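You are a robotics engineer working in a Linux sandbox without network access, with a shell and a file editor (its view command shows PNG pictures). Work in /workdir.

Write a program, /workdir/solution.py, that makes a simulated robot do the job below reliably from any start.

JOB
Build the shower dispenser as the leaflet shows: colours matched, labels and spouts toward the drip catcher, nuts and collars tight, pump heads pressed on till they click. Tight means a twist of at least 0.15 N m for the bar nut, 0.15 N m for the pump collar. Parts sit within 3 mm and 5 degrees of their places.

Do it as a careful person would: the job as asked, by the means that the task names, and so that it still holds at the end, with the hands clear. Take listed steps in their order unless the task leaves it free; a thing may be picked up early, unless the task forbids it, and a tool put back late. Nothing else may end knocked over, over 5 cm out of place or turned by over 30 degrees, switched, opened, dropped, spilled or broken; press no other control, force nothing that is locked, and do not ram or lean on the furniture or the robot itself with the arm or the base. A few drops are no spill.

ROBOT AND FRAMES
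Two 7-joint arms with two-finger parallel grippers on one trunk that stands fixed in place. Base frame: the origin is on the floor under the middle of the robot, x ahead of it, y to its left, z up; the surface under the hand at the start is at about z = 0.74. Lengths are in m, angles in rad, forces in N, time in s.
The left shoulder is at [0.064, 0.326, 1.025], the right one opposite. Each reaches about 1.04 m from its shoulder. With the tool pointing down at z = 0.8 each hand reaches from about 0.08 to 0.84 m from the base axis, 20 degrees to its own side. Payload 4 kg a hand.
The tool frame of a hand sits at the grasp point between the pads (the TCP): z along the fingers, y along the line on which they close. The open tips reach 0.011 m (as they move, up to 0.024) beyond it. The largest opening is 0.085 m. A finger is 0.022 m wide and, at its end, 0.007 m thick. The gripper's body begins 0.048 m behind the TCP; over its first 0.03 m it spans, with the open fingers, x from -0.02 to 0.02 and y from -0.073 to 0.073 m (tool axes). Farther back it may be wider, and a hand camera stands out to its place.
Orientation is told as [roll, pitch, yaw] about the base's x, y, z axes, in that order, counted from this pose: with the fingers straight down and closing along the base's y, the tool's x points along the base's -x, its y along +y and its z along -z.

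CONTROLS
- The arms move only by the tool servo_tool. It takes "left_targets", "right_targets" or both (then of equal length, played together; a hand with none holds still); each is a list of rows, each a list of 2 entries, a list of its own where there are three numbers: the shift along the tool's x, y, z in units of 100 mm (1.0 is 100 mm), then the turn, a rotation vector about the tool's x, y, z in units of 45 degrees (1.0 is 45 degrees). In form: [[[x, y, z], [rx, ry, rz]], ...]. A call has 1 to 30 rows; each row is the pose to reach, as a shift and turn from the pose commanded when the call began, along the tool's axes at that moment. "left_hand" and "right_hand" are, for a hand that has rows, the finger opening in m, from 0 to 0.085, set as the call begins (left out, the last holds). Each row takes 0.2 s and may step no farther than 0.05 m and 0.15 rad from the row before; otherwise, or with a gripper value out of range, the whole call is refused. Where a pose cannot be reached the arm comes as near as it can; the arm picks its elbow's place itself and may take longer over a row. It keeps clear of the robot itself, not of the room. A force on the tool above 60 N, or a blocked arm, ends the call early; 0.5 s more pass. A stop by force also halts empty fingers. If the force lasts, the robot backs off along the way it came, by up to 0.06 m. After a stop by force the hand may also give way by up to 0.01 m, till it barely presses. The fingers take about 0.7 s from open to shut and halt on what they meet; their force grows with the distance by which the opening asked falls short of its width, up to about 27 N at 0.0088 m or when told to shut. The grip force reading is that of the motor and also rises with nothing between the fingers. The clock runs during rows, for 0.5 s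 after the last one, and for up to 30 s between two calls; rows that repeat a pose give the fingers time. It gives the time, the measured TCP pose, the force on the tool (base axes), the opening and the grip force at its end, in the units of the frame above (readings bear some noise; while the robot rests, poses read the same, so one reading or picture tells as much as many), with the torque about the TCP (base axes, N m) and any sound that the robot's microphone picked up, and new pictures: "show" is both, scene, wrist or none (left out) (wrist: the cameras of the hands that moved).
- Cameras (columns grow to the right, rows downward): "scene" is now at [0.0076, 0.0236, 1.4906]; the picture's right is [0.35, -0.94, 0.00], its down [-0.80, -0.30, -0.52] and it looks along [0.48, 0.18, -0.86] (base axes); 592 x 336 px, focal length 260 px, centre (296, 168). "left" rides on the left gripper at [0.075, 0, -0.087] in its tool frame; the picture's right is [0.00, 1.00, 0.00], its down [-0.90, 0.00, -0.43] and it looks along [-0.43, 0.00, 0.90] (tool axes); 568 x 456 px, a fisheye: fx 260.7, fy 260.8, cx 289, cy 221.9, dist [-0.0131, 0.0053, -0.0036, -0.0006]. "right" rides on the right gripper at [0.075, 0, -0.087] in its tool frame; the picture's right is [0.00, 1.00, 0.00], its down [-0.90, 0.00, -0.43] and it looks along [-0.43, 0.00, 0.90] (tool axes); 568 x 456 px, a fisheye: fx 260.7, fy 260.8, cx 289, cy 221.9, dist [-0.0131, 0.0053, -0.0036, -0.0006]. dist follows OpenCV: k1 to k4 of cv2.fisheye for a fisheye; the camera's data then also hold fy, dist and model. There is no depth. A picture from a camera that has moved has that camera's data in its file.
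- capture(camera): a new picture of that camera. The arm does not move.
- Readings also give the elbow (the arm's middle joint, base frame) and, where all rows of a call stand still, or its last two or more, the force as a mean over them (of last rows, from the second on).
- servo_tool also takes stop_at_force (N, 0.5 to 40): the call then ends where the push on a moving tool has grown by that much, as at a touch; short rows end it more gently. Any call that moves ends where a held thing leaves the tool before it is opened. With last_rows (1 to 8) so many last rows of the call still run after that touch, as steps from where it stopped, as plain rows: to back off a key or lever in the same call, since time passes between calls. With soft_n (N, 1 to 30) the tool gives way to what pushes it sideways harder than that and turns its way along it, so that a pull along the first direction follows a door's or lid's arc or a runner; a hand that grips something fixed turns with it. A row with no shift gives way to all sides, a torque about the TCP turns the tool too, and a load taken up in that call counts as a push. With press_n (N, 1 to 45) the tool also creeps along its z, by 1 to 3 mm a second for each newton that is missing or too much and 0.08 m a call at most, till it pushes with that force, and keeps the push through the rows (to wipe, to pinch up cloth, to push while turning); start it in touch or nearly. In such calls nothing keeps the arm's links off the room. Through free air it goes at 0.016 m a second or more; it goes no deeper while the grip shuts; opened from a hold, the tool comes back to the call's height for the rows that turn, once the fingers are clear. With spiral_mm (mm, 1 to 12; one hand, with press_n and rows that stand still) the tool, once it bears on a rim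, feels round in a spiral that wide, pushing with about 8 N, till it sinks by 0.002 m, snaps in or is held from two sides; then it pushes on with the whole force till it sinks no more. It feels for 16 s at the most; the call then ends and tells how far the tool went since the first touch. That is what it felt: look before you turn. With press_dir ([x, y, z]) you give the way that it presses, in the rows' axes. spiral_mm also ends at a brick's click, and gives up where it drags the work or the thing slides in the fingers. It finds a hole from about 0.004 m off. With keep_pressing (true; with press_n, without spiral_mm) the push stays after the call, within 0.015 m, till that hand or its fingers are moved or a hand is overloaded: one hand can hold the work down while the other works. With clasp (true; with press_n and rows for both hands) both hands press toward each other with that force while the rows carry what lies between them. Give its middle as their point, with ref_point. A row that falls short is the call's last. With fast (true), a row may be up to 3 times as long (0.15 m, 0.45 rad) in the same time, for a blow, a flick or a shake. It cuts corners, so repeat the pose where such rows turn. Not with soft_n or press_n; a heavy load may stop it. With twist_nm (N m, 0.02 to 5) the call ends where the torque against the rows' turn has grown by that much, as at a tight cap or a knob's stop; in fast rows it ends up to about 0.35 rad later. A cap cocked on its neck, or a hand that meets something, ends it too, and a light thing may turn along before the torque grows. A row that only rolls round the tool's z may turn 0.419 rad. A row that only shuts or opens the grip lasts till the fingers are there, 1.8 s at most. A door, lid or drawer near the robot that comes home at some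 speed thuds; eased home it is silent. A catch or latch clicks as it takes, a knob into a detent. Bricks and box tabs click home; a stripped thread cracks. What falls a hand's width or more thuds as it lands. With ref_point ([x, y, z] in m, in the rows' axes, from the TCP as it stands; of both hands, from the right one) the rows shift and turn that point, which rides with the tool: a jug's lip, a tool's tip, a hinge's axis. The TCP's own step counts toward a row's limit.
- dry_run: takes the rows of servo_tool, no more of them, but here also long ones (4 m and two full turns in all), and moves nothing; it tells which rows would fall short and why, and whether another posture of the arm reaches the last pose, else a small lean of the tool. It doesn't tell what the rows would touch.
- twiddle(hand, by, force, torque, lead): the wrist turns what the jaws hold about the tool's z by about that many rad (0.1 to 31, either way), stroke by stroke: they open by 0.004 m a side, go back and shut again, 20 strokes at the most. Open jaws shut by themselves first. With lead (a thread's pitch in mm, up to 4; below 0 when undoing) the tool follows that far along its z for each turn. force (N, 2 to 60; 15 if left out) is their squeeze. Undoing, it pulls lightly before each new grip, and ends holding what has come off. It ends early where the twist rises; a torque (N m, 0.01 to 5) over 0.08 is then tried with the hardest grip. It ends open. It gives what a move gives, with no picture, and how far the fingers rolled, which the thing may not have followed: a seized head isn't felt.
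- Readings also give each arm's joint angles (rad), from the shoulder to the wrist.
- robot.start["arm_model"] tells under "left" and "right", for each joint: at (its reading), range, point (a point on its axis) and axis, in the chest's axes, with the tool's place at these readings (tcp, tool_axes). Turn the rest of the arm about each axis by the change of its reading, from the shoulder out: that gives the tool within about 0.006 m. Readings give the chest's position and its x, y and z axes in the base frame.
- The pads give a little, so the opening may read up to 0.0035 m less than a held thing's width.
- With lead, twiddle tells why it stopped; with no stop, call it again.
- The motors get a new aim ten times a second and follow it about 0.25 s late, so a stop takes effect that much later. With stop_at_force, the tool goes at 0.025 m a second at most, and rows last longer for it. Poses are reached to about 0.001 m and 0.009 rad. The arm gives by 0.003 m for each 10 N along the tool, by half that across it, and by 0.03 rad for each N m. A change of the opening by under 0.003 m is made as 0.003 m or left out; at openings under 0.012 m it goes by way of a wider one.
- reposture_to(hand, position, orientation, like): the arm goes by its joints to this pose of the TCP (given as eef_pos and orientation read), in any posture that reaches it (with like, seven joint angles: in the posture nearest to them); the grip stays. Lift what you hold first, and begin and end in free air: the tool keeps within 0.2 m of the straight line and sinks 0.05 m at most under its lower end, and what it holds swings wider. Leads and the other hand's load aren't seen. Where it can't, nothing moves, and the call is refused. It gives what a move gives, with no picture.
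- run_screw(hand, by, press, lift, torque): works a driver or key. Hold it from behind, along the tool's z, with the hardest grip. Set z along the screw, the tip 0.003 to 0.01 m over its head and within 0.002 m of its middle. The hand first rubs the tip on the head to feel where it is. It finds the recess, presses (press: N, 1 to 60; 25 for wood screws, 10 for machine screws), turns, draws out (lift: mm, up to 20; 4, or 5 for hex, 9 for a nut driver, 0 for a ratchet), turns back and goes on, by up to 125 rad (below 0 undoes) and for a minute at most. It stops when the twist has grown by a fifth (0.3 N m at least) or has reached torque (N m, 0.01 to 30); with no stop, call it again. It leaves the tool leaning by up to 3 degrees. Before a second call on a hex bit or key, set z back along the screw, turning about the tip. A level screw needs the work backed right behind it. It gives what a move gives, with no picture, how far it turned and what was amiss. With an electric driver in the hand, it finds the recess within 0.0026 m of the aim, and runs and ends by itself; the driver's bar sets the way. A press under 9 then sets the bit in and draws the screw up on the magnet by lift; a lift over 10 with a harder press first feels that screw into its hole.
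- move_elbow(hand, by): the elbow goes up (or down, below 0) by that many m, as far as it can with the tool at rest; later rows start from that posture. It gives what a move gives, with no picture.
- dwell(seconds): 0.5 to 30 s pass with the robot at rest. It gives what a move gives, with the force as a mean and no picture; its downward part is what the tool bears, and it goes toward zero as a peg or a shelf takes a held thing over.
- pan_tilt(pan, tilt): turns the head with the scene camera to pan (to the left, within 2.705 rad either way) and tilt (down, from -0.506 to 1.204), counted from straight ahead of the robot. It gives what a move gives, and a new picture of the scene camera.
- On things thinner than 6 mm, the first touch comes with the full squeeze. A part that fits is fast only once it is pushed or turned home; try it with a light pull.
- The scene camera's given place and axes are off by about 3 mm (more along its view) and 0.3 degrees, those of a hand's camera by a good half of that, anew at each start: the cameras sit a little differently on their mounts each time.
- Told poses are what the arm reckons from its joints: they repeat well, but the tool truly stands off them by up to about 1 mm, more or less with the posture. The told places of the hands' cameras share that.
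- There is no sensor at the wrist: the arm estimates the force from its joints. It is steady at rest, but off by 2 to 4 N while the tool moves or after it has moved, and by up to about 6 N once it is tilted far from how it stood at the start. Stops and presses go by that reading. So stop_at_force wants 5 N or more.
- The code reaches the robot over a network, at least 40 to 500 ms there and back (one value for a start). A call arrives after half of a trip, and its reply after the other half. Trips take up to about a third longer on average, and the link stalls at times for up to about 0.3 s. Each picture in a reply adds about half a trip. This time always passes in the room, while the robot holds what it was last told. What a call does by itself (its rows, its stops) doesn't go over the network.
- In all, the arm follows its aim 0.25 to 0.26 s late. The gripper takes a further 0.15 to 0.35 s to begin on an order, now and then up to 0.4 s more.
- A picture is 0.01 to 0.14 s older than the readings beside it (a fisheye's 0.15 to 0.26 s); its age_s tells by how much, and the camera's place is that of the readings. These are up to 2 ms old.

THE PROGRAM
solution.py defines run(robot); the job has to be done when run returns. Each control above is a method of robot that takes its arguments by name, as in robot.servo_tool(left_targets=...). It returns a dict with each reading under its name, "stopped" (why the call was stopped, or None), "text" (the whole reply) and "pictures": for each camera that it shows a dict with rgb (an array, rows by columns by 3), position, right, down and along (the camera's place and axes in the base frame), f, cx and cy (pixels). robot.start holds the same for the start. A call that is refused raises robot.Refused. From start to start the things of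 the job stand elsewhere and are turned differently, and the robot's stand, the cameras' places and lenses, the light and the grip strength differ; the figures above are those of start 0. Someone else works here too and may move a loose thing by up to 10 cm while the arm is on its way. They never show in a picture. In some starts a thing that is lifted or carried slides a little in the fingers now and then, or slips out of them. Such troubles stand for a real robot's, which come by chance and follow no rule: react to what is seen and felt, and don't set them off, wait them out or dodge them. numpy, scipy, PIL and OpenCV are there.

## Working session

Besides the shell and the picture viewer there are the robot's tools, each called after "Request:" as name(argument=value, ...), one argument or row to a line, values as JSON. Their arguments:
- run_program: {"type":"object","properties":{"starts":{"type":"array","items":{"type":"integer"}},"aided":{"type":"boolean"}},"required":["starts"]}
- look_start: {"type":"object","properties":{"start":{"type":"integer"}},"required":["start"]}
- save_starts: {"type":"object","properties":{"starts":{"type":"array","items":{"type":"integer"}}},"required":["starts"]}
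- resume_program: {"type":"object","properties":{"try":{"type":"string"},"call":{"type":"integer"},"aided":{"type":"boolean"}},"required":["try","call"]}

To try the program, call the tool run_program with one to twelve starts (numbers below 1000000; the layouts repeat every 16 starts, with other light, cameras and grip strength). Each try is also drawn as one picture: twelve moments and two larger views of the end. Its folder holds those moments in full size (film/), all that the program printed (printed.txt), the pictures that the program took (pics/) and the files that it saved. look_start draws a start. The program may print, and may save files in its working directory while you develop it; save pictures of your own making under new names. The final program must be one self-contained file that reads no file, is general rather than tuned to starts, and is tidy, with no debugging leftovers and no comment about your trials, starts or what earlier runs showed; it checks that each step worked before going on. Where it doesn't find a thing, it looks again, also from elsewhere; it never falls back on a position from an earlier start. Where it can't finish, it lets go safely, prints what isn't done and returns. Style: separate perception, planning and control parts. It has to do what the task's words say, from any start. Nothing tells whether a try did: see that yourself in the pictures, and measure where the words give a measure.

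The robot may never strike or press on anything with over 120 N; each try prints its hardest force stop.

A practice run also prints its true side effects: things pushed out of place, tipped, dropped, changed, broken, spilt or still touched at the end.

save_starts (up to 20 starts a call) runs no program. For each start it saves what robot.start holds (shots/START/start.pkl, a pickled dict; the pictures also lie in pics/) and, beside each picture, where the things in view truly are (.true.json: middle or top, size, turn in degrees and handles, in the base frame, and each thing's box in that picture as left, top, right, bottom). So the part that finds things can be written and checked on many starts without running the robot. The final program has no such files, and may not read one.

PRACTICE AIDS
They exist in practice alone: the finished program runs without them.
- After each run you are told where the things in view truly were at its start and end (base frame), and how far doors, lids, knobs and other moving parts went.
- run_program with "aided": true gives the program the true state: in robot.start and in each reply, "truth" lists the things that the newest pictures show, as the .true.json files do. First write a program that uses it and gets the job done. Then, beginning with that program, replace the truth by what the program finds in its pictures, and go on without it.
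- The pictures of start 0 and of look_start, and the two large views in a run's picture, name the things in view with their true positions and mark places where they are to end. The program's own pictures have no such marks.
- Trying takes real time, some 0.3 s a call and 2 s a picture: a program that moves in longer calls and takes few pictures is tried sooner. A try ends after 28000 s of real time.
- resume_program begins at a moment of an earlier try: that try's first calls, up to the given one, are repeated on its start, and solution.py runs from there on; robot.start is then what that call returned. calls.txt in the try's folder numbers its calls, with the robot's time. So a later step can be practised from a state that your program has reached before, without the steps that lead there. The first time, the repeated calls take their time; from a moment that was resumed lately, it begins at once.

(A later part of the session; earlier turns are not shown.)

View /tmp/m_scene0.png

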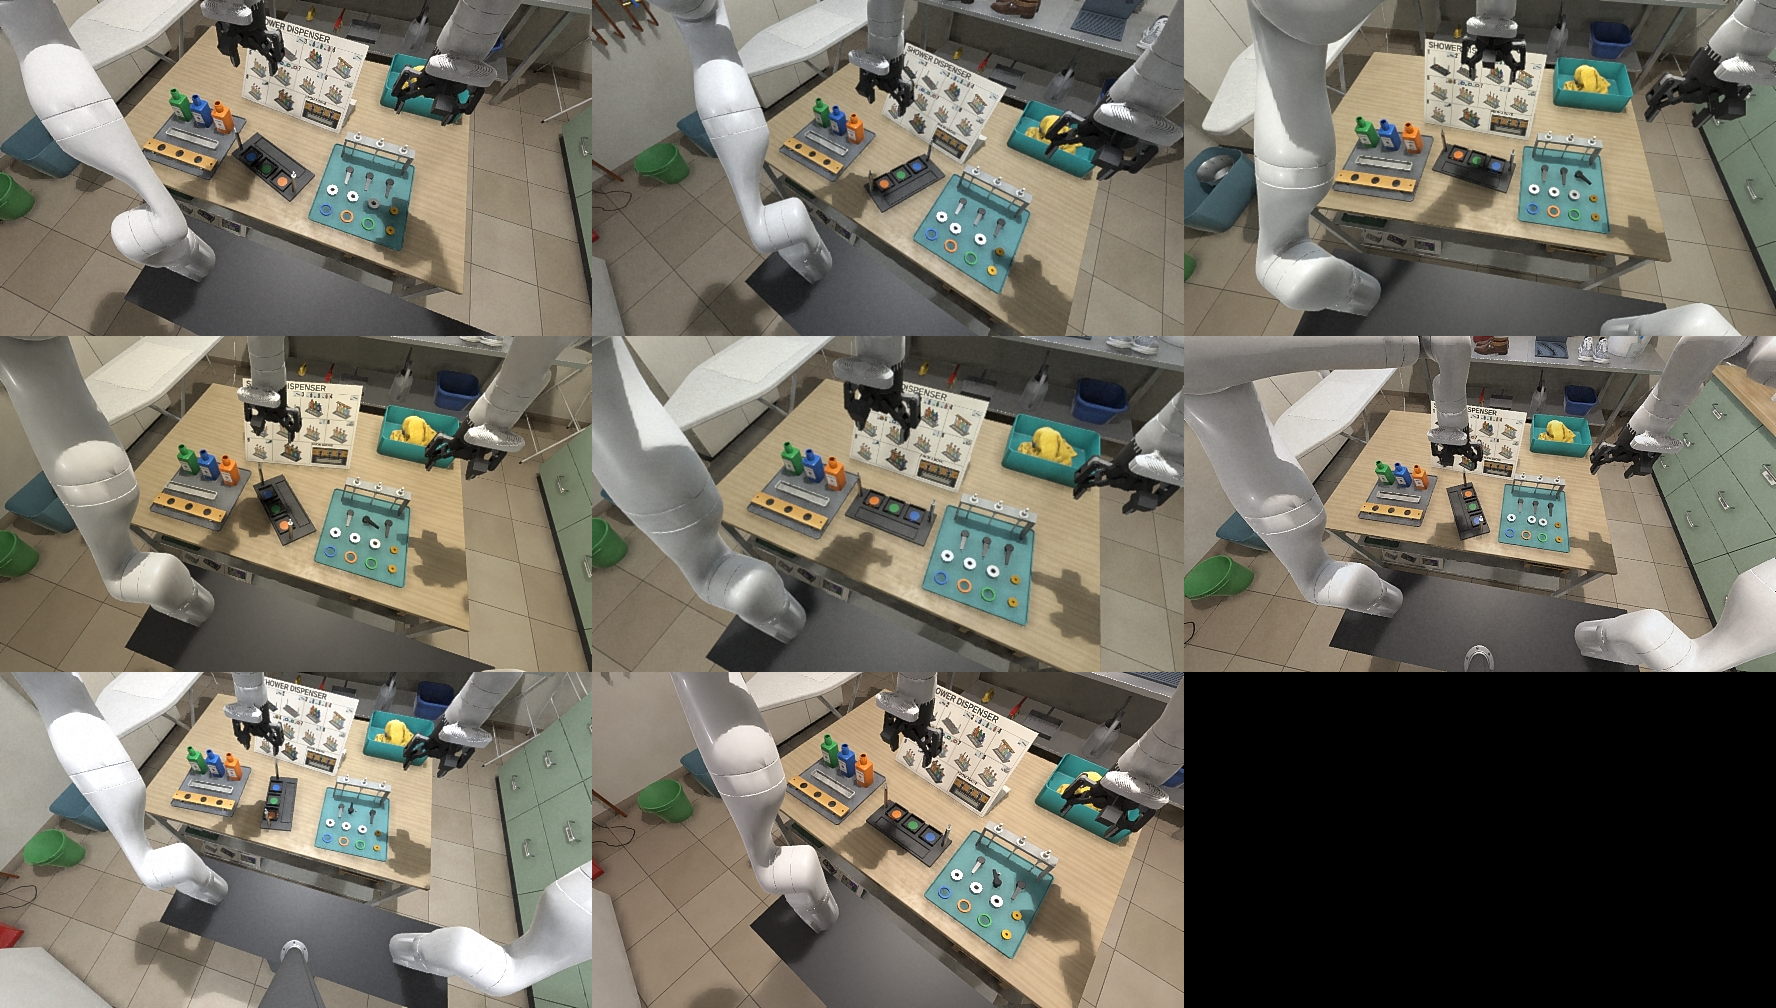

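View /tmp/m_left0.png

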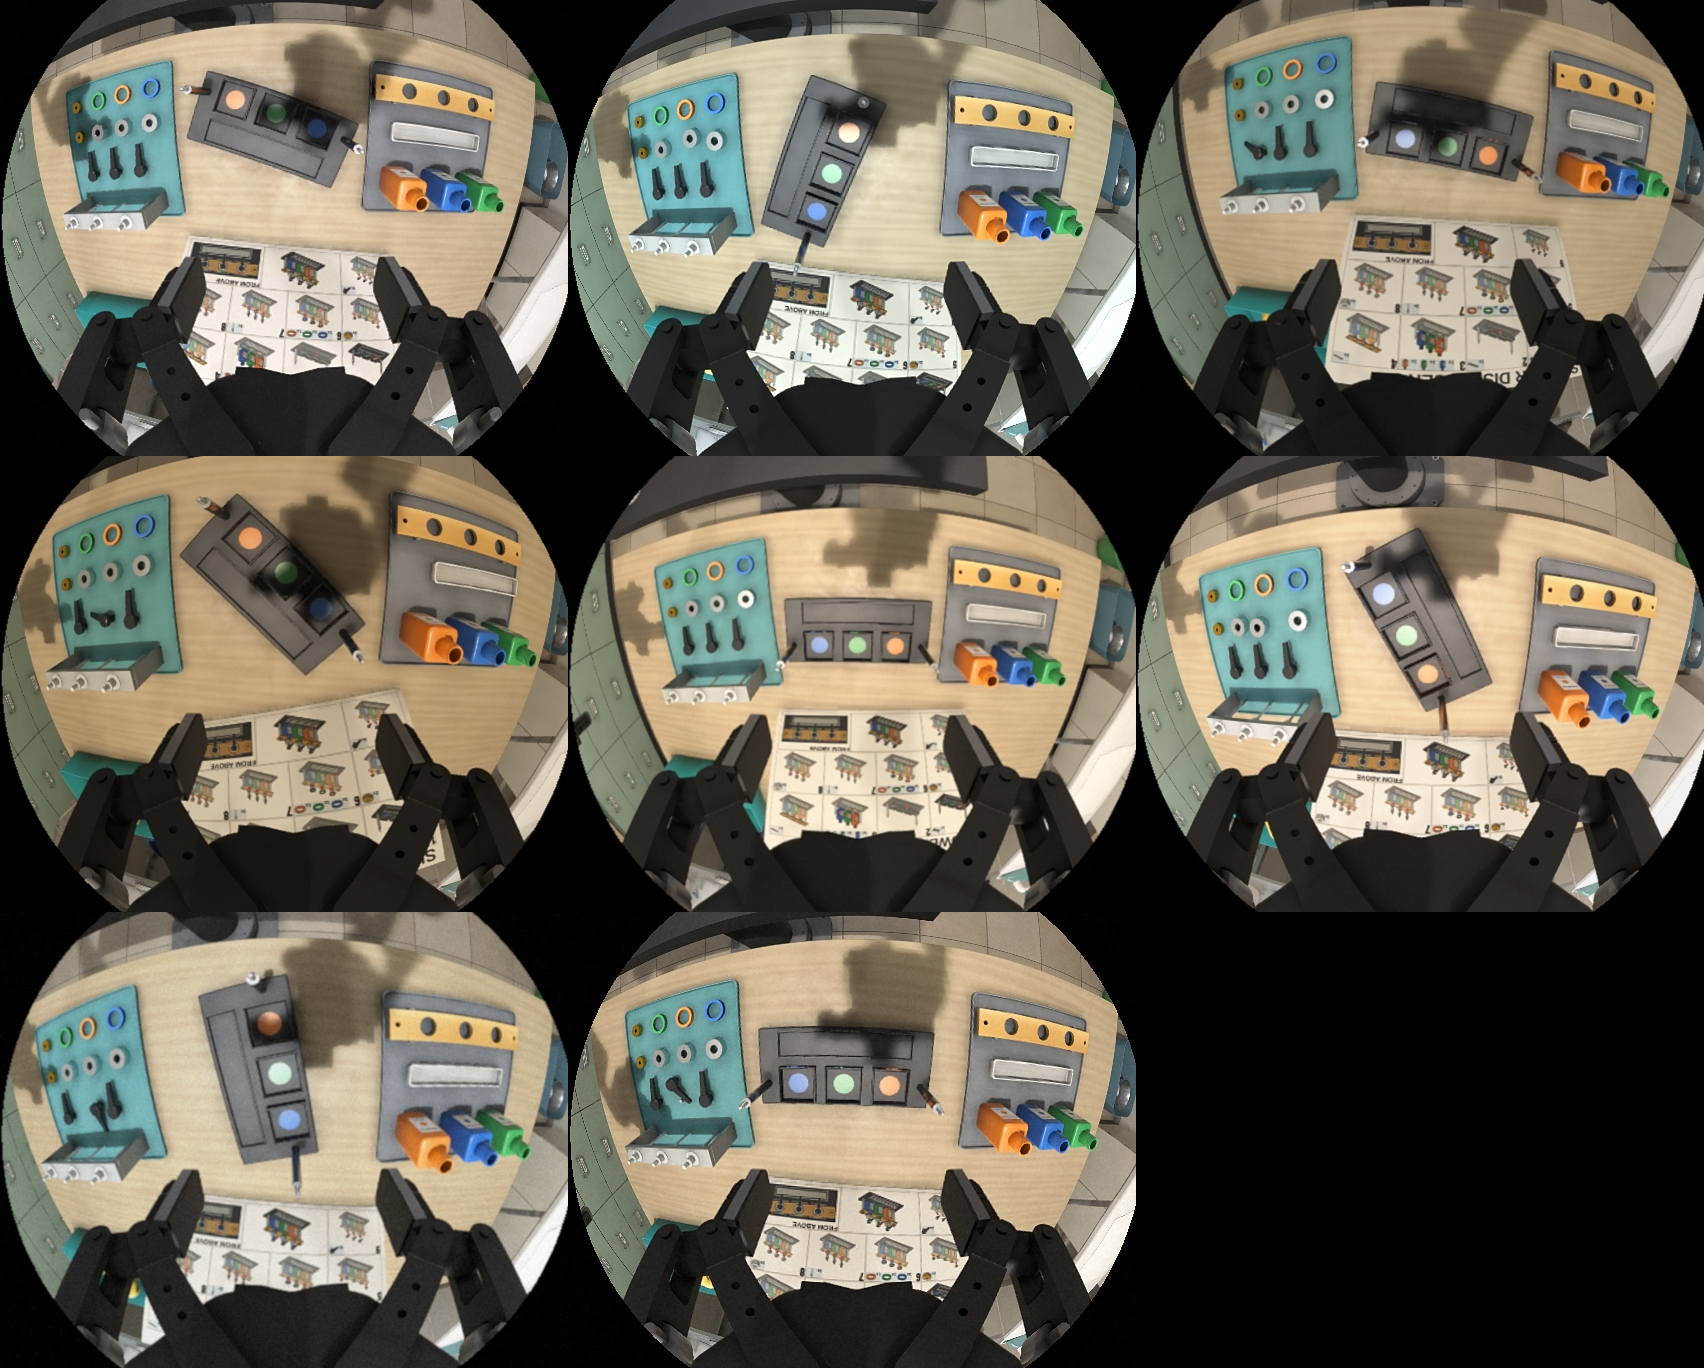

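View /tmp/m_left1.png

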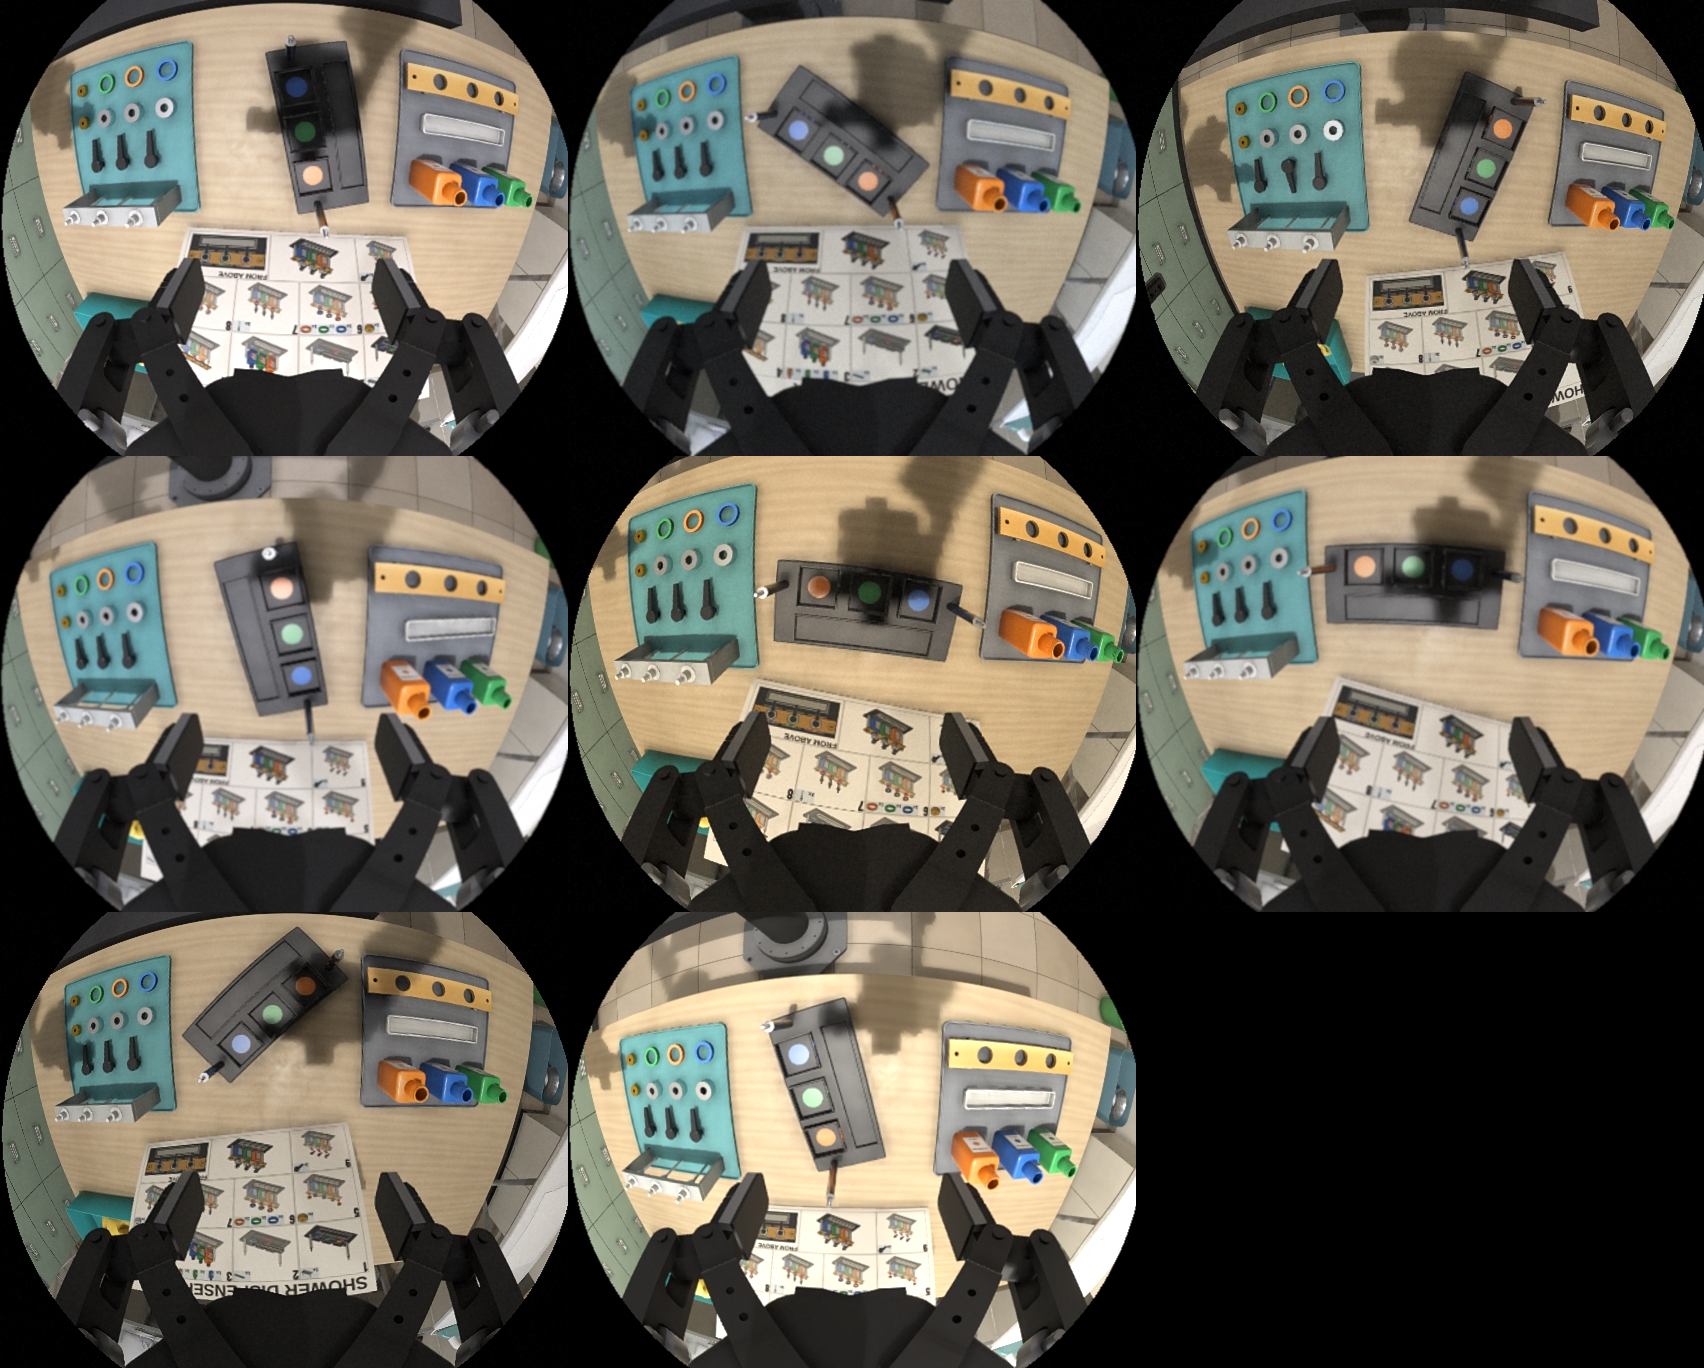

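View /tmp/m_scene1.png

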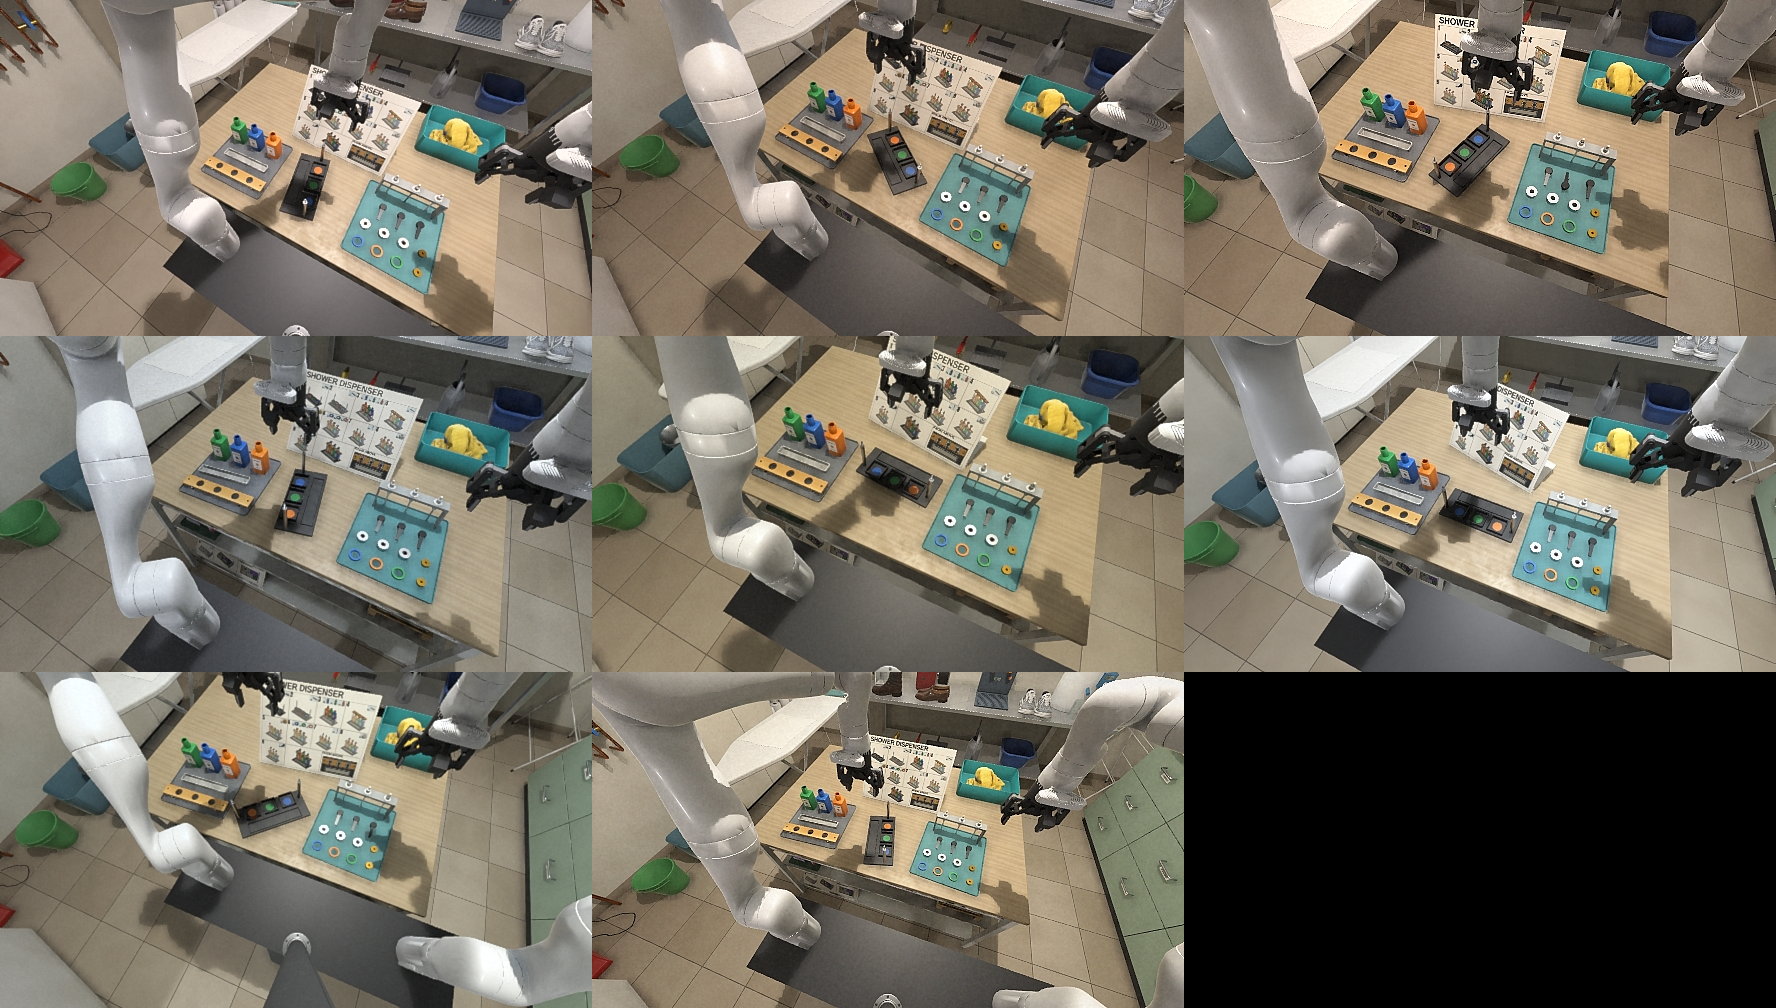

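```bash
cd /workdir; mkdir -p dev; cat > dev/base.py <<'E'
import numpy as np, cv2, pickle, os
from scipy.spatial.transform import Rotation as Rot
R0=np.diag([-1.,1.,-1.])
def rmat(rpy): return Rot.from_euler('xyz',rpy).as_matrix()@R0
def rpy(R): return Rot.from_matrix(R@R0).as_euler('xyz')
class Arm:
    def __init__(s,robot,name):
        s.r=robot; s.n=name; s.upd(robot.start); s.cp=s.p.copy(); s.cR=s.R.copy()
    def upd(s,d):
        s.d=d; s.p=np.array(d[s.n+'_eef_pos']); s.R=rmat(d[s.n+'_orientation']); s.f=np.array(d[s.n+'_ft_force']); s.w=d[s.n+'_grip_width']
        s.q=d[s.n+'_joint angles']
    def go(s,p,R=None,hand=None,step=0.04,rstep=0.13,hold=0,**kw):
        p=np.array(p,float); R=s.cR if R is None else R
        dp=s.cR.T@(p-s.cp); rv=Rot.from_matrix(s.cR.T@R).as_rotvec()
        n=max(1,int(np.ceil(max(np.linalg.norm(dp)/step,np.linalg.norm(rv)/rstep))))
        if n+hold>30:
            s.go(s.cp+(p-s.cp)/2,s.cR@Rot.from_rotvec(rv/2).as_matrix(),hand,step,rstep)
            return s.go(p,R,None,step,rstep,hold,**kw)
        rows=[[list(dp*k/n*10),list(rv*k/n/(np.pi/4))] for k in list(range(1,n+1))+[n]*hold]
        a={s.n+'_targets':rows}
        if hand is not None: a[s.n+'_hand']=hand
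        d=s.r.servo_tool(**a,**kw); s.upd(d)
        if d['stopped']: s.cp=s.p.copy(); s.cR=s.R.copy(); print('STOP',d['stopped'])
        else: s.cp=p; s.cR=R
        return d
    def snap(s,name):
        d=s.r.capture(camera=s.n); pic=d['pictures'][s.n]
        pickle.dump(dict(pic=pic,p=s.p,R=s.R,truth=d.get('truth'),w=s.w),open(name+'.pkl','wb'))
        return d
    def cam_at(s,c,R):
        return np.array(c)-R@np.array([0.075,0,-0.087])
E
cat dev/base.py > solution.py; cat >> solution.py <<'E'
def run(robot):
    print(os.getcwd(), os.listdir('.'), os.path.exists('/workdir/dev/base.py'))
    print(robot.start.get('truth'))
    L=Arm(robot,'left'); Rr=Arm(robot,'right')
    R=rmat([0,-0.45,0])
    k=0
    for c in [(0.52,0.30,1.06),(0.56,0.36,1.06),(0.56,0.22,1.06),(0.53,0.22,0.97),(0.53,0.36,0.97)]:
        d=L.go(L.cam_at(c,R),R,hold=1); 
        if k==0: print(d['text'], d.keys())
        print(L.p-L.cp,rpy(L.R),L.q); d=L.snap(f'leaf{k}'); 
        if k==0: print(d['text'],d.keys())
        k+=1
E
```

```text
(no output)
```

Request:
run_program(
  starts=[0],
  aided=true,
)

```text
start 0: the program ran to its end; ended at 11 s after 10 calls; force stops 0; side effects: none; picture: runs/003_start0/film.png
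truly, at the start (base frame, m): dispenser stand middle [0.419, 0.262, 0.804], turned 69.0 degrees; drip catcher middle [0.416, 0.569, 0.753], turned -90.0 degrees; locking bar middle [0.341, 0.569, 0.76], turned -90.0 degrees; shampoo flask middle [0.506, 0.484, 0.808], turned -90.0 degrees; marker ring middle [0.327, -0.02, 0.748], turned -90.0 degrees; pump core middle [0.545, 0.02, 0.812], turned -90.0 degrees; conditioner flask middle [0.506, 0.654, 0.808], turned -90.0 degrees; marker ring middle [0.327, -0.085, 0.748], turned -90.0 degrees; pump core middle [0.545, -0.05, 0.812], turned -90.0 degrees; shower gel flask middle [0.506, 0.569, 0.808], turned -90.0 degrees; marker ring middle [0.327, 0.045, 0.748], turned -90.0 degrees; pump core middle [0.545, -0.12, 0.812], turned -90.0 degrees; bar nut middle [0.327, -0.148, 0.75], turned -90.0 degrees; bar nut middle [0.392, -0.148, 0.75], turned -90.0 degrees; pump collar middle [0.392, 0.045, 0.753], turned -90.0 degrees; pump head middle [0.46, 0.012, 0.755], turned -90.0 degrees
truly, at the end (base frame, m): dispenser stand middle [0.419, 0.262, 0.804], turned 69.0 degrees; drip catcher middle [0.416, 0.569, 0.753], turned -90.0 degrees; locking bar middle [0.341, 0.569, 0.76], turned -90.0 degrees; shampoo flask middle [0.506, 0.484, 0.808], turned -90.0 degrees; marker ring middle [0.327, -0.02, 0.748], turned -90.0 degrees; pump core middle [0.545, 0.02, 0.812], turned -90.0 degrees; conditioner flask middle [0.506, 0.654, 0.808], turned -90.0 degrees; marker ring middle [0.327, -0.085, 0.748], turned -90.0 degrees; pump core middle [0.545, -0.05, 0.812], turned -90.0 degrees; shower gel flask middle [0.506, 0.569, 0.808], turned -90.0 degrees; marker ring middle [0.327, 0.045, 0.748], turned -90.0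 degrees; pump core middle [0.545, -0.12, 0.812], turned -90.0 degrees; bar nut middle [0.327, -0.148, 0.75], turned -90.0 degrees; bar nut middle [0.392, -0.148, 0.75], turned -90.0 degrees; pump collar middle [0.392, 0.045, 0.753], turned -90.0 degrees; pump head middle [0.46, 0.012, 0.755], turned -90.0 degrees
op_z': [0.748, 0.877]}, {'name': 'bar nut', 'centre': [0.327, -0.148, 0.75], 'size': [0.023, 0.023, 0.013], 'yaw': -90.0, 'tilt': 0, 'foot_top_z': [0.744, 0.757]}, {'name': 'bar nut', 'centre': [0.392, -0.148, 0.75], 'size': [0.023, 0.023, 0.013], 'yaw': -90.0, 'tilt': 0, 'foot_top_z': [0.744, 0.757]}, {'name': 'pump collar', 'centre': [0.392, 0.045, 0.753], 'size': [0.032, 0.032, 0.018], 'yaw': -90.0, 'tilt': 0, 'foot_top_z': [0.744, 0.762]}, {'name': 'pump head', 'centre': [0.46, 0.012, 0.755], 'size': [0.025, 0.064, 0.024], 'yaw': -90.0, 'tilt': 3, 'foot_top_z': [0.742, 0.769]}]
t: 1.9
left_eef_pos: [0.6251, 0.2997, 1.0145]
left_orientation: [-0.004, -0.445, 0.002]
left_ft_force: [-1.7, 0.6, -2.1]
left_torque: [0.0, -0.41, -0.21]
left_grip_width: 0.0851
left_gripper_force: 0.1
left_joint angles: [2.361, -0.773, 1.665, 1.662, 1.119, 1.136, 2.258]
left_elbow: [0.274, 0.5252, 1.3301]
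right_eef_pos: [0.4514, -0.0874, 1.0921]
right_orientation: [0.002, -0.002, 0.002]
right_ft_force: [0.4, 0.2, 0.0]
right_torque: [0.04, 0.1, -0.2]
right_grip_width: 0.0851
right_gripper_force: 0.0
right_joint angles: [0.328, 0.379, -0.351, 1.264, 0.127, 1.518, 2.482]
right_elbow: [0.2071, -0.2859, 1.4169]
left joints allow a turn about the tool's z of: [0.873, -6.109]
chest position: [0.0001, -0.0, 1.0249]
chest axes: [[1.0, 0.0, 0.0], [0.0, 1.0, 0.0], [0.0, 0.0, 1.0]]
head pan, tilt: [0.354, 1.03] dict_keys(['stopped', 'text', 't', 'left_eef_pos', 'left_orientation', 'left_ft_force', 'left_torque', 'left_grip_width', 'left_gripper_force', 'left_joint angles', 'left_elbow', 'right_eef_pos', 'right_orientation', 'right_ft_force', 'right_torque', 'right_grip_width', 'right_gripper_force', 'right_joint angles', 'right_elbow', "left joints allow a turn about the tool's z of", 'chest position', 'chest axes', 'head pan, tilt', 'truth', 'pictures'])
[-0.00027553 -0.0003      0.00021648] [-0.004 -0.445  0.002] [2.361, -0.773, 1.665, 1.662, 1.119, 1.136, 2.258]
taken dict_keys(['stopped', 'text', 'taken', 'truth', 'pictures'])
[-0.00037553  0.0003     -0.00028352] [-0.004 -0.447  0.002] [2.314, -0.86, 1.676, 1.527, 1.14, 1.168, 2.433]
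[ 2.44658559e-05 -1.00000000e-04  1.16482846e-04] [-0.002 -0.447  0.002] [2.646, -0.817, 1.778, 1.482, 1.159, 1.203, 2.19]
[-0.00057553 -0.0002      0.00021648] [-0.004 -0.447  0.002] [2.627, -0.869, 1.861, 1.74, 1.323, 1.03, 1.953]
[-5.75534144e-04 -1.00000000e-04  1.16482846e-04] [-0.002 -0.449  0.   ] [2.278, -0.902, 1.782, 1.785, 1.297, 0.965, 2.231]
```

```bash
cd /workdir; ls -R runs/003_start0; head -c 600 runs/003_start0/printed.txt; echo; cat runs/003_start0/calls.txt; python3 -c "
from PIL import Image
import glob
fs=sorted(glob.glob('runs/003_start0/pics/*left.png'))
print(fs)
"
```

```text
runs/003_start0:
calls.txt
film
film.png
leaf0.pkl
leaf1.pkl
leaf2.pkl
leaf3.pkl
leaf4.pkl
pics
printed.txt
solution.py

runs/003_start0/film:
00_0s.png
01_0s.png
02_0s.png
03_6s.png
04_6s.png
05_6s.png
06_6s.png
07_6s.png
08_6s.png
09_11s.png
10_11s.png
11_11s.png

runs/003_start0/pics:
000_left.json
000_left.png
000_right.json
000_right.png
000_scene.json
000_scene.png
002_left.json
002_left.png
004_left.json
004_left.png
007_left.json
007_left.png
009_left.json
009_left.png
011_left.json
011_left.png
/workdir/runs/003_start0 ['.link', 'solution.py', 'printed.txt', 'pics'] True
[{'name': 'dispenser stand', 'centre': [0.419, 0.262, 0.804], 'size': [0.274, 0.126, 0.129], 'yaw': 69.0, 'tilt': 0, 'foot_top_z': [0.74, 0.869]}, {'name': 'drip catcher', 'centre': [0.416, 0.569, 0.753], 'size': [0.2, 0.034, 0.018], 'yaw': -90.0, 'tilt': 0, 'foot_top_z': [0.744, 0.762]}, {'name': 'locking bar', 'centre': [0.341, 0.569, 0.76], 'size': [0.268, 0.044, 0.008], 'yaw': -90.0, 'tilt': 0, 'foot_top_z': [0.756, 0.764]}, {'name': 'shampoo flask', 'centre': [0.506, 0.484, 0.808], 'size': [0.05, 0.05, 0.128], '
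1 1.9 s servo_tool
2 2.2 s capture
3 3.8 s servo_tool
4 4.1 s capture
5 6.0 s servo_tool
6 6.3 s capture
7 8.0 s servo_tool
8 8.3 s capture
9 10.2 s servo_tool
10 10.5 s capture
['runs/003_start0/pics/000_left.png', 'runs/003_start0/pics/002_left.png', 'runs/003_start0/pics/004_left.png', 'runs/003_start0/pics/007_left.png', 'runs/003_start0/pics/009_left.png', 'runs/003_start0/pics/011_left.png']
```

```bash
cd /workdir; cat > dev/view.py <<'E'
import numpy as np, cv2, pickle, json
def project(pic,P):
    P=np.asarray(P,float); d=P-np.asarray(pic['position'])
    x=d@np.asarray(pic['right']); y=d@np.asarray(pic['down']); z=d@np.asarray(pic['along'])
    if 'dist' in pic:
        r=np.hypot(x,y)+1e-12; th=np.arctan2(r,z); k=pic['dist']; t2=th*th
        td=th*(1+t2*(k[0]+t2*(k[1]+t2*(k[2]+t2*k[3]))))
        return np.stack([pic['cx']+pic['f']*td*x/r,pic['cy']+pic['fy']*td*y/r],-1)
    return np.stack([pic['cx']+pic['f']*x/z,pic['cy']+pic['f']*y/z],-1)
def warp(pic,o,u,v,w,h,res,interp=cv2.INTER_CUBIC):
    a=(np.arange(int(w/res))+.5)*res-w/2; b=(np.arange(int(h/res))+.5)*res-h/2
    P=np.asarray(o)+a[None,:,None]*np.asarray(u)+b[:,None,None]*np.asarray(v)
    uv=project(pic,P).astype(np.float32)
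    return cv2.remap(pic['rgb'],uv[...,0],uv[...,1],interp)
def save(n,im): cv2.imwrite(n,im[...,::-1])
def load(n):
    if n.endswith('.pkl'): return pickle.load(open(n,'rb'))['pic']
    p=json.load(open(n[:-4]+'.json')); p['rgb']=cv2.imread(n)[...,::-1].copy()
    for k in ('position','right','down','along'): p[k]=np.array(p[k])
    return p
E
python3 -c "
import sys; sys.path.insert(0,'dev')
from view import *
ims=[]
for k in range(4):
    p=load(f'runs/003_start0/leaf{k}.pkl'); ims.append(cv2.resize(p['rgb'][::-1,::-1],None,fx=1.5,fy=1.5,interpolation=cv2.INTER_CUBIC))
save('/tmp/a.png',np.vstack([np.hstack(ims[:2]),np.hstack(ims[2:])]))
"
```

```text
(no output)
```

View /tmp/a.png

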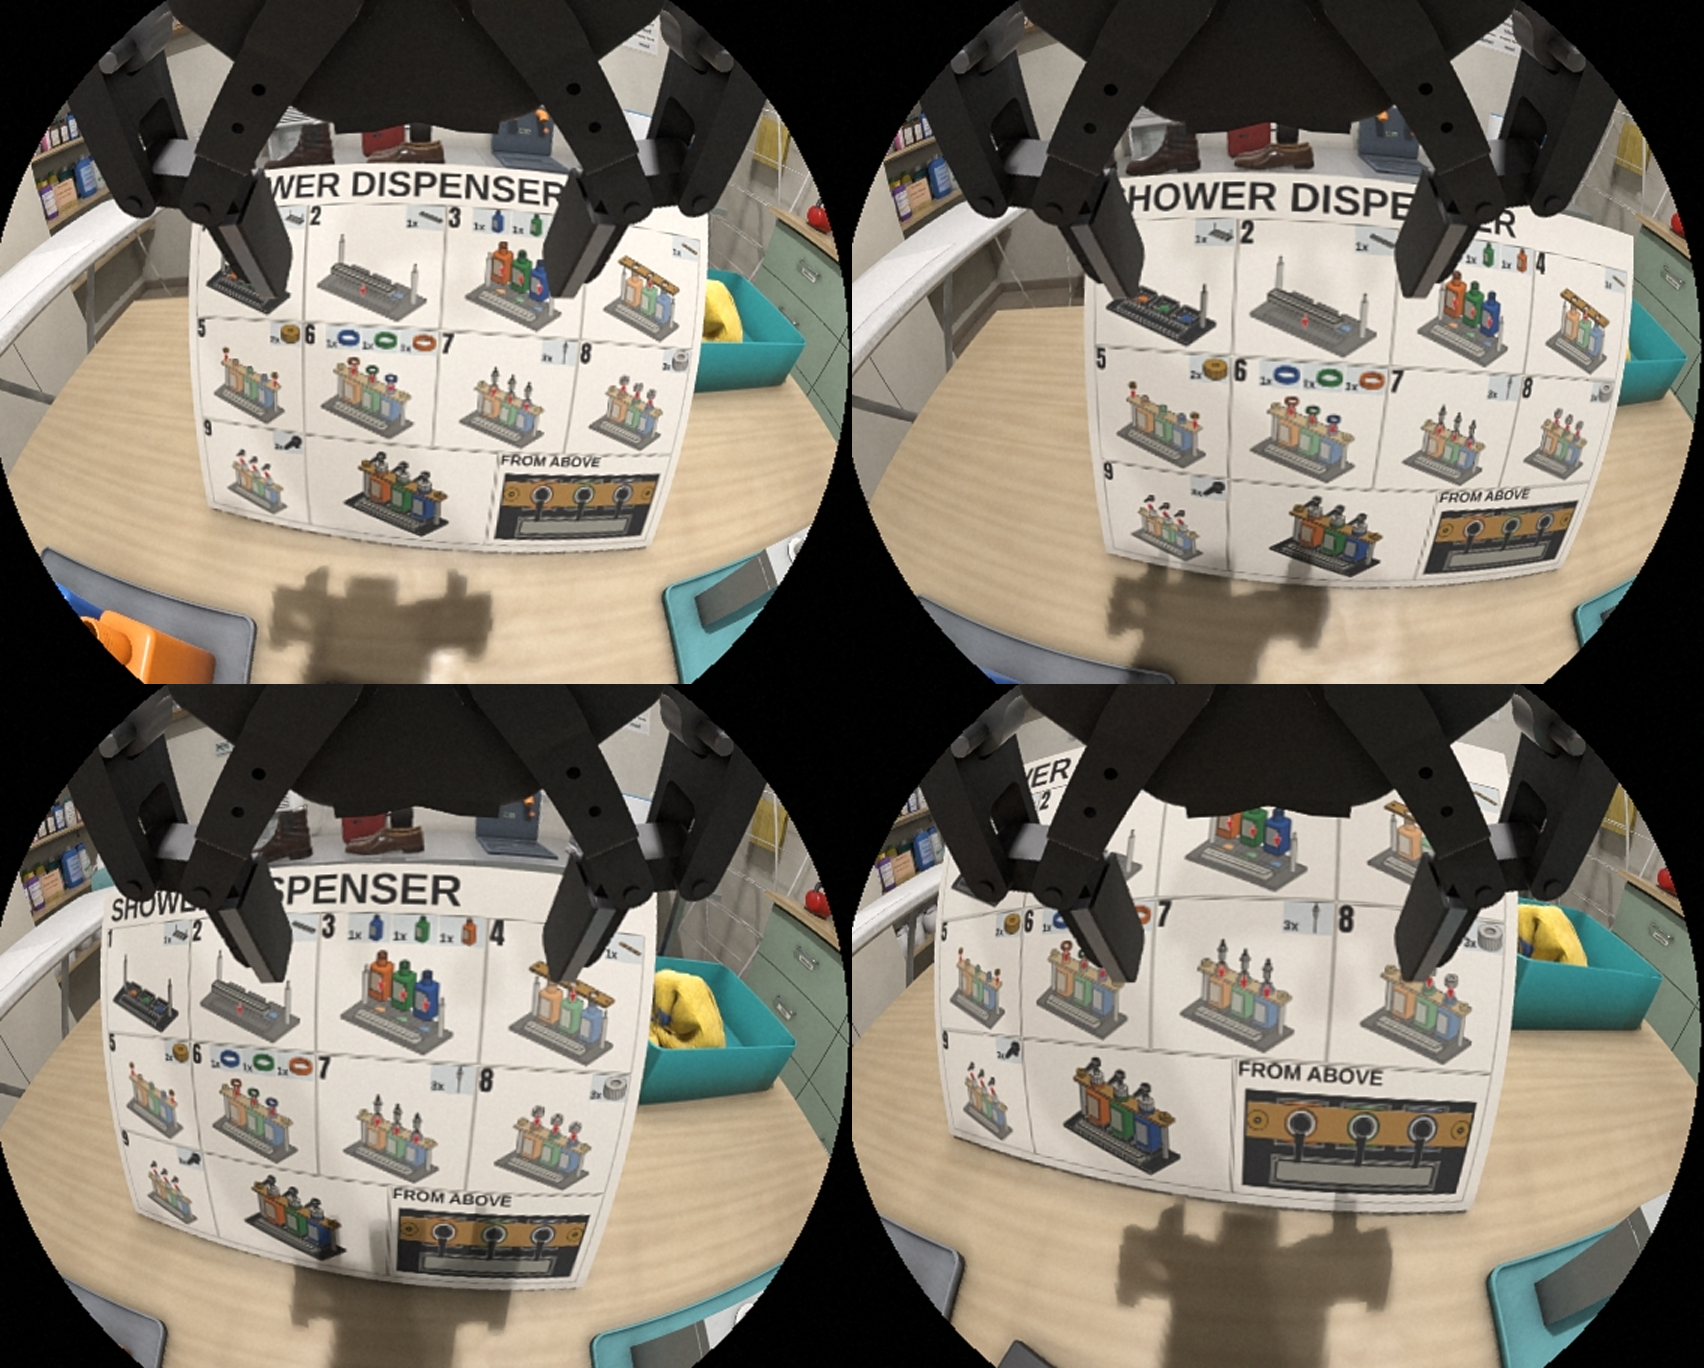

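```bash
cd /workdir; cat dev/base.py > solution.py; cat >> solution.py <<'E'
def run(robot):
    L=Arm(robot,'left'); Rr=Arm(robot,'right')
    def tour(A,lst,pre):
        for k,(c,a) in enumerate(lst):
            R=rmat(a); d=A.go(A.cam_at(c,R),R,hold=1)
            print(pre,k,np.round(A.p-A.cp,4),A.q,d.get(A.n+" joints allow a turn about the tool's z of")); A.snap(f'{pre}{k}')
    tour(L,[((0.44,0.215,1.02),(0,0.2,0)),((0.44,0.30,0.99),(0,0.2,0)),((0.44,0.13,0.99),(0,0.2,0)),((0.40,0.215,0.93),(0,0,0)),
            ((0.28,0.215,0.86),(0,-0.6,0)),((0.29,0.33,0.90),(0,-0.7,0)),((0.28,0.215,1.0),(0,0,0)),
            ((0.42,0.52,1.02),(0,0.2,0)),((0.33,0.52,0.92),(0,0.2,0)),((0.33,0.62,0.90),(0,0.2,0)),((0.30,0.45,0.88),(0,-0.3,0)),((0.32,0.52,0.88),(0,-0.7,0)),((0.32,0.52,1.02),(0,0,0)),((0.48,0.435,1.0),(0,0,0)),((0.36,0.6,1.15),(0,0,0))],'L')
    tour(Rr,[((0.42,-0.08,1.02),(0,0.2,0)),((0.33,-0.15,0.89),(0,0.2,0)),((0.33,-0.03,0.89),(0,0.2,0)),((0.41,-0.05,0.89),(0,0.2,0)),((0.25,-0.15,0.83),(0,-0.4,0)),((0.25,-0.03,0.83),(0,-0.4,0)),
            ((0.36,-0.08,0.88),(0,-0.6,0)),((0.40,-0.08,0.93),(0,-0.6,0)),((0.46,-0.08,1.0),(0,0,0)),((0.53,-0.08,1.0),(0,0.2,0)),((0.46,-0.2,1.0),(0,0,1.57)),((0.46,-0.29,0.84),(0,-0.5,1.57)),((0.46,-0.29,1.0),(0,-0.5,1.57))],'R')
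E
```

```text
(no output)
```

Request:
run_program(
  starts=[4],
)

```text
start 4: the program ran to its end; ended at 65 s after 56 calls; force stops 0; side effects: none; picture: runs/004_start4/film.png
truly, at the start (base frame, m): dispenser stand middle [0.461, 0.215, 0.804], turned -91.0 degrees; drip catcher middle [0.415, 0.52, 0.753], turned -90.0 degrees; locking bar middle [0.34, 0.52, 0.76], turned -90.0 degrees; shampoo flask middle [0.505, 0.435, 0.808], turned -90.0 degrees; marker ring middle [0.328, -0.062, 0.748], turned -87.0 degrees; pump core middle [0.544, -0.011, 0.812], turned -87.0 degrees; conditioner flask middle [0.505, 0.605, 0.808], turned -90.0 degrees; marker ring middle [0.332, -0.127, 0.748], turned -87.0 degrees; pump core middle [0.548, -0.081, 0.812], turned -87.0 degrees; shower gel flask middle [0.505, 0.52, 0.808], turned -90.0 degrees; marker ring middle [0.325, 0.003, 0.748], turned -87.0 degrees; pump core middle [0.551, -0.151, 0.812], turned -87.0 degrees; bar nut middle [0.335, -0.19, 0.75], turned -87.0 degrees; bar nut middle [0.4, -0.187, 0.75], turned -87.0 degrees; pump collar middle [0.39, 0.006, 0.753], turned -87.0 degrees; pump head middle [0.459, -0.023, 0.755], turned -87.0 degrees
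truly, at the end (base frame, m): dispenser stand middle [0.461, 0.215, 0.804], turned -91.0 degrees; drip catcher middle [0.415, 0.52, 0.753], turned -90.0 degrees; locking bar middle [0.34, 0.52, 0.76], turned -90.0 degrees; shampoo flask middle [0.488, 0.441, 0.772], turned -143.0 degrees; marker ring middle [0.328, -0.062, 0.748], turned -87.0 degrees; pump core middle [0.544, -0.011, 0.812], turned -87.0 degrees; conditioner flask middle [0.505, 0.605, 0.808], turned -90.0 degrees; marker ring middle [0.332, -0.127, 0.748], turned -87.0 degrees; pump core middle [0.548, -0.081, 0.812], turned -87.0 degrees; shower gel flask middle [0.505, 0.525, 0.808], turned -92.0 degrees; marker ring middle [0.325, 0.003, 0.748], turned -87.0 degrees; pump core middle [0.551, -0.151, 0.812], turned -87.0 degrees; bar nut middle [0.335, -0.19, 0.75], turned -87.0 degrees; bar nut middle [0.4, -0.187, 0.75], turned -87.0 degrees; pump collar middle [0.39, 0.006, 0.753], turned -87.0 degrees; pump head middle [0.459, -0.023, 0.755], turned -87.0 degrees
0.0003 -0.0003] [0.126, 0.737, -0.457, 1.403, 0.216, 1.246, 2.55] [1.222, -6.283]
L 3 [-0.0003 -0.0003  0.0005] [-0.005, 0.586, -0.398, 1.845, 0.311, 0.77, 2.585] [1.222, -6.283]
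L 4 [ 0.017  -0.0003  0.0031] [1.117, 0.482, 0.817, 2.531, 0.679, -0.237, 2.004] [1.745, -6.283]
L 5 [ 0.0103 -0.0847 -0.0362] [0.71, 0.349, 0.398, 2.532, -0.272, -0.175, 3.049] [1.047, -6.283]
L 6 [ 0.019  -0.0854 -0.0285] [0.698, 0.494, 0.293, 1.82, -0.244, 1.063, 2.847] [1.745, -6.283]
L 7 [ 0.0151 -0.0841 -0.0506] [-0.415, 0.841, -0.436, 1.332, 0.349, 1.461, 3.058] [0.524, -6.283]
L 8 [-0.0007 -0.0837 -0.0137] [-0.663, 0.77, -0.646, 1.868, 0.56, 1.04, 2.834] [0.873, -6.283]
L 9 [-0.0092 -0.0838 -0.0272] [-0.848, 0.953, -0.688, 1.698, 0.719, 1.206, 2.951] [0.524, -6.283]
L 10 [-0.0042 -0.0848 -0.0317] [-0.559, 0.609, -0.623, 2.279, 0.967, 0.436, 2.267] [1.047, -6.283]
L 11 [ 0.0035 -0.0844 -0.0397] [-0.148, 0.468, 0.354, 2.473, 0.993, -0.414, 2.539] [0.698, -6.283]
L 12 [ 0.02   -0.0851 -0.033 ] [0.579, 0.953, 1.525, 1.817, 2.368, -1.471, 1.131] [2.618, -4.538]
L 13 [ 0.0129 -0.0837 -0.0684] [0.536, 1.175, 1.367, 1.332, 2.159, -1.634, 0.724] [2.967, -3.84]
L 14 [ 0.0459 -0.0861 -0.0436] [0.288, 0.887, 1.503, 1.283, 2.442, -1.801, 1.042] [2.443, -4.189]
R 0 [-0.0004  0.      0.0003] [0.038, 0.82, -0.873, 1.344, 0.463, 1.384, 2.244] [6.283, -1.222]
R 1 [-0.0012 -0.0001  0.0003] [-0.082, 0.833, -0.798, 1.895, 0.597, 0.878, 2.119] [6.283, -1.396]
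R 2 [-0.0008 -0.0002 -0.0001] [0.195, 0.918, -0.785, 1.67, 0.56, 0.969, 1.977] [6.283, -1.571]
R 3 [-0.0004 -0.0004  0.0001] [0.127, 0.998, -0.778, 1.454, 0.569, 1.11, 2.147] [6.283, -1.222]
R 4 [-0.0009 -0.0008  0.0005] [0.66, 0.586, -0.195, 2.494, 2.047, 0.447, 0.302] [3.665, -3.665]
R 5 [-0.0012 -0.0003 -0.0002] [0.887, 0.653, -0.222, 2.187, 1.379, 0.487, 0.791] [6.283, -2.269]
R 6 [-0.0001 -0.0008  0.0008] [0.73, 0.522, -0.106, 2.175, 1.571, 0.473, 0.873] [3.84, -2.094]
R 7 [-0.0008 -0.0003 -0.0006] [0.492, 0.469, -0.325, 2.032, 1.283, 0.564, 1.297] [6.283, -1.745]
R 8 [-0.0005  0.0003  0.0004] [0.079, 0.782, -0.77, 1.354, 0.543, 1.222, 2.258] [6.283, -1.047]
R 9 [-0.0008  0.0006  0.0005] [0.143, 1.019, -0.747, 0.888, 0.496, 1.566, 2.449] [6.109, -0.698]
R 10 [-0.0006  0.0009 -0.0006] [-0.133, 1.471, -2.065, 1.682, 1.403, 2.047, 3.053] [6.283, 0.0]
R 11 [-0.0025  0.0428  0.0828] [-0.215, 1.634, -2.185, 1.813, 1.485, 2.049, 3.065] [6.283, 0.0]
R 12 [-0.0013  0.0851  0.0326] [-0.112, 1.37, -2.197, 1.573, 1.337, 2.054, 3.06] [6.283, 0.0]
```

```bash
cd /workdir; cat > dev/mont.py <<'E'
import sys; sys.path.insert(0,'/workdir/dev')
from view import *
def mont(ims,cols,out='/tmp/a.png'):
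    h=max(i.shape[0] for i in ims); w=max(i.shape[1] for i in ims)
    rows=(len(ims)+cols-1)//cols
    M=np.zeros((rows*h,cols*w,3),np.uint8)
    for k,i in enumerate(ims):
        if i.ndim==2: i=np.dstack([i]*3)
        M[(k//cols)*h:(k//cols)*h+i.shape[0],(k%cols)*w:(k%cols)*w+i.shape[1]]=i
    save(out,M)
if __name__=='__main__':
    s=float(sys.argv[1]); cols=int(sys.argv[2])
    ims=[]
    for f in sys.argv[3:]:
        im=load(f)['rgb']
        if im.shape[0]==456: im=im[:340][::-1,::-1]
        im=cv2.resize(im,None,fx=s,fy=s,interpolation=cv2.INTER_CUBIC)
        cv2.putText(im,f.split('/')[-1],(3,14),0,0.5,(255,255,0),1)
        ims.append(im)
    mont(ims,cols)
E
python3 dev/mont.py 1.6 2 runs/004_start4/L{0,1,2,3,4,5}.pkl
```

```text
(no output)
```

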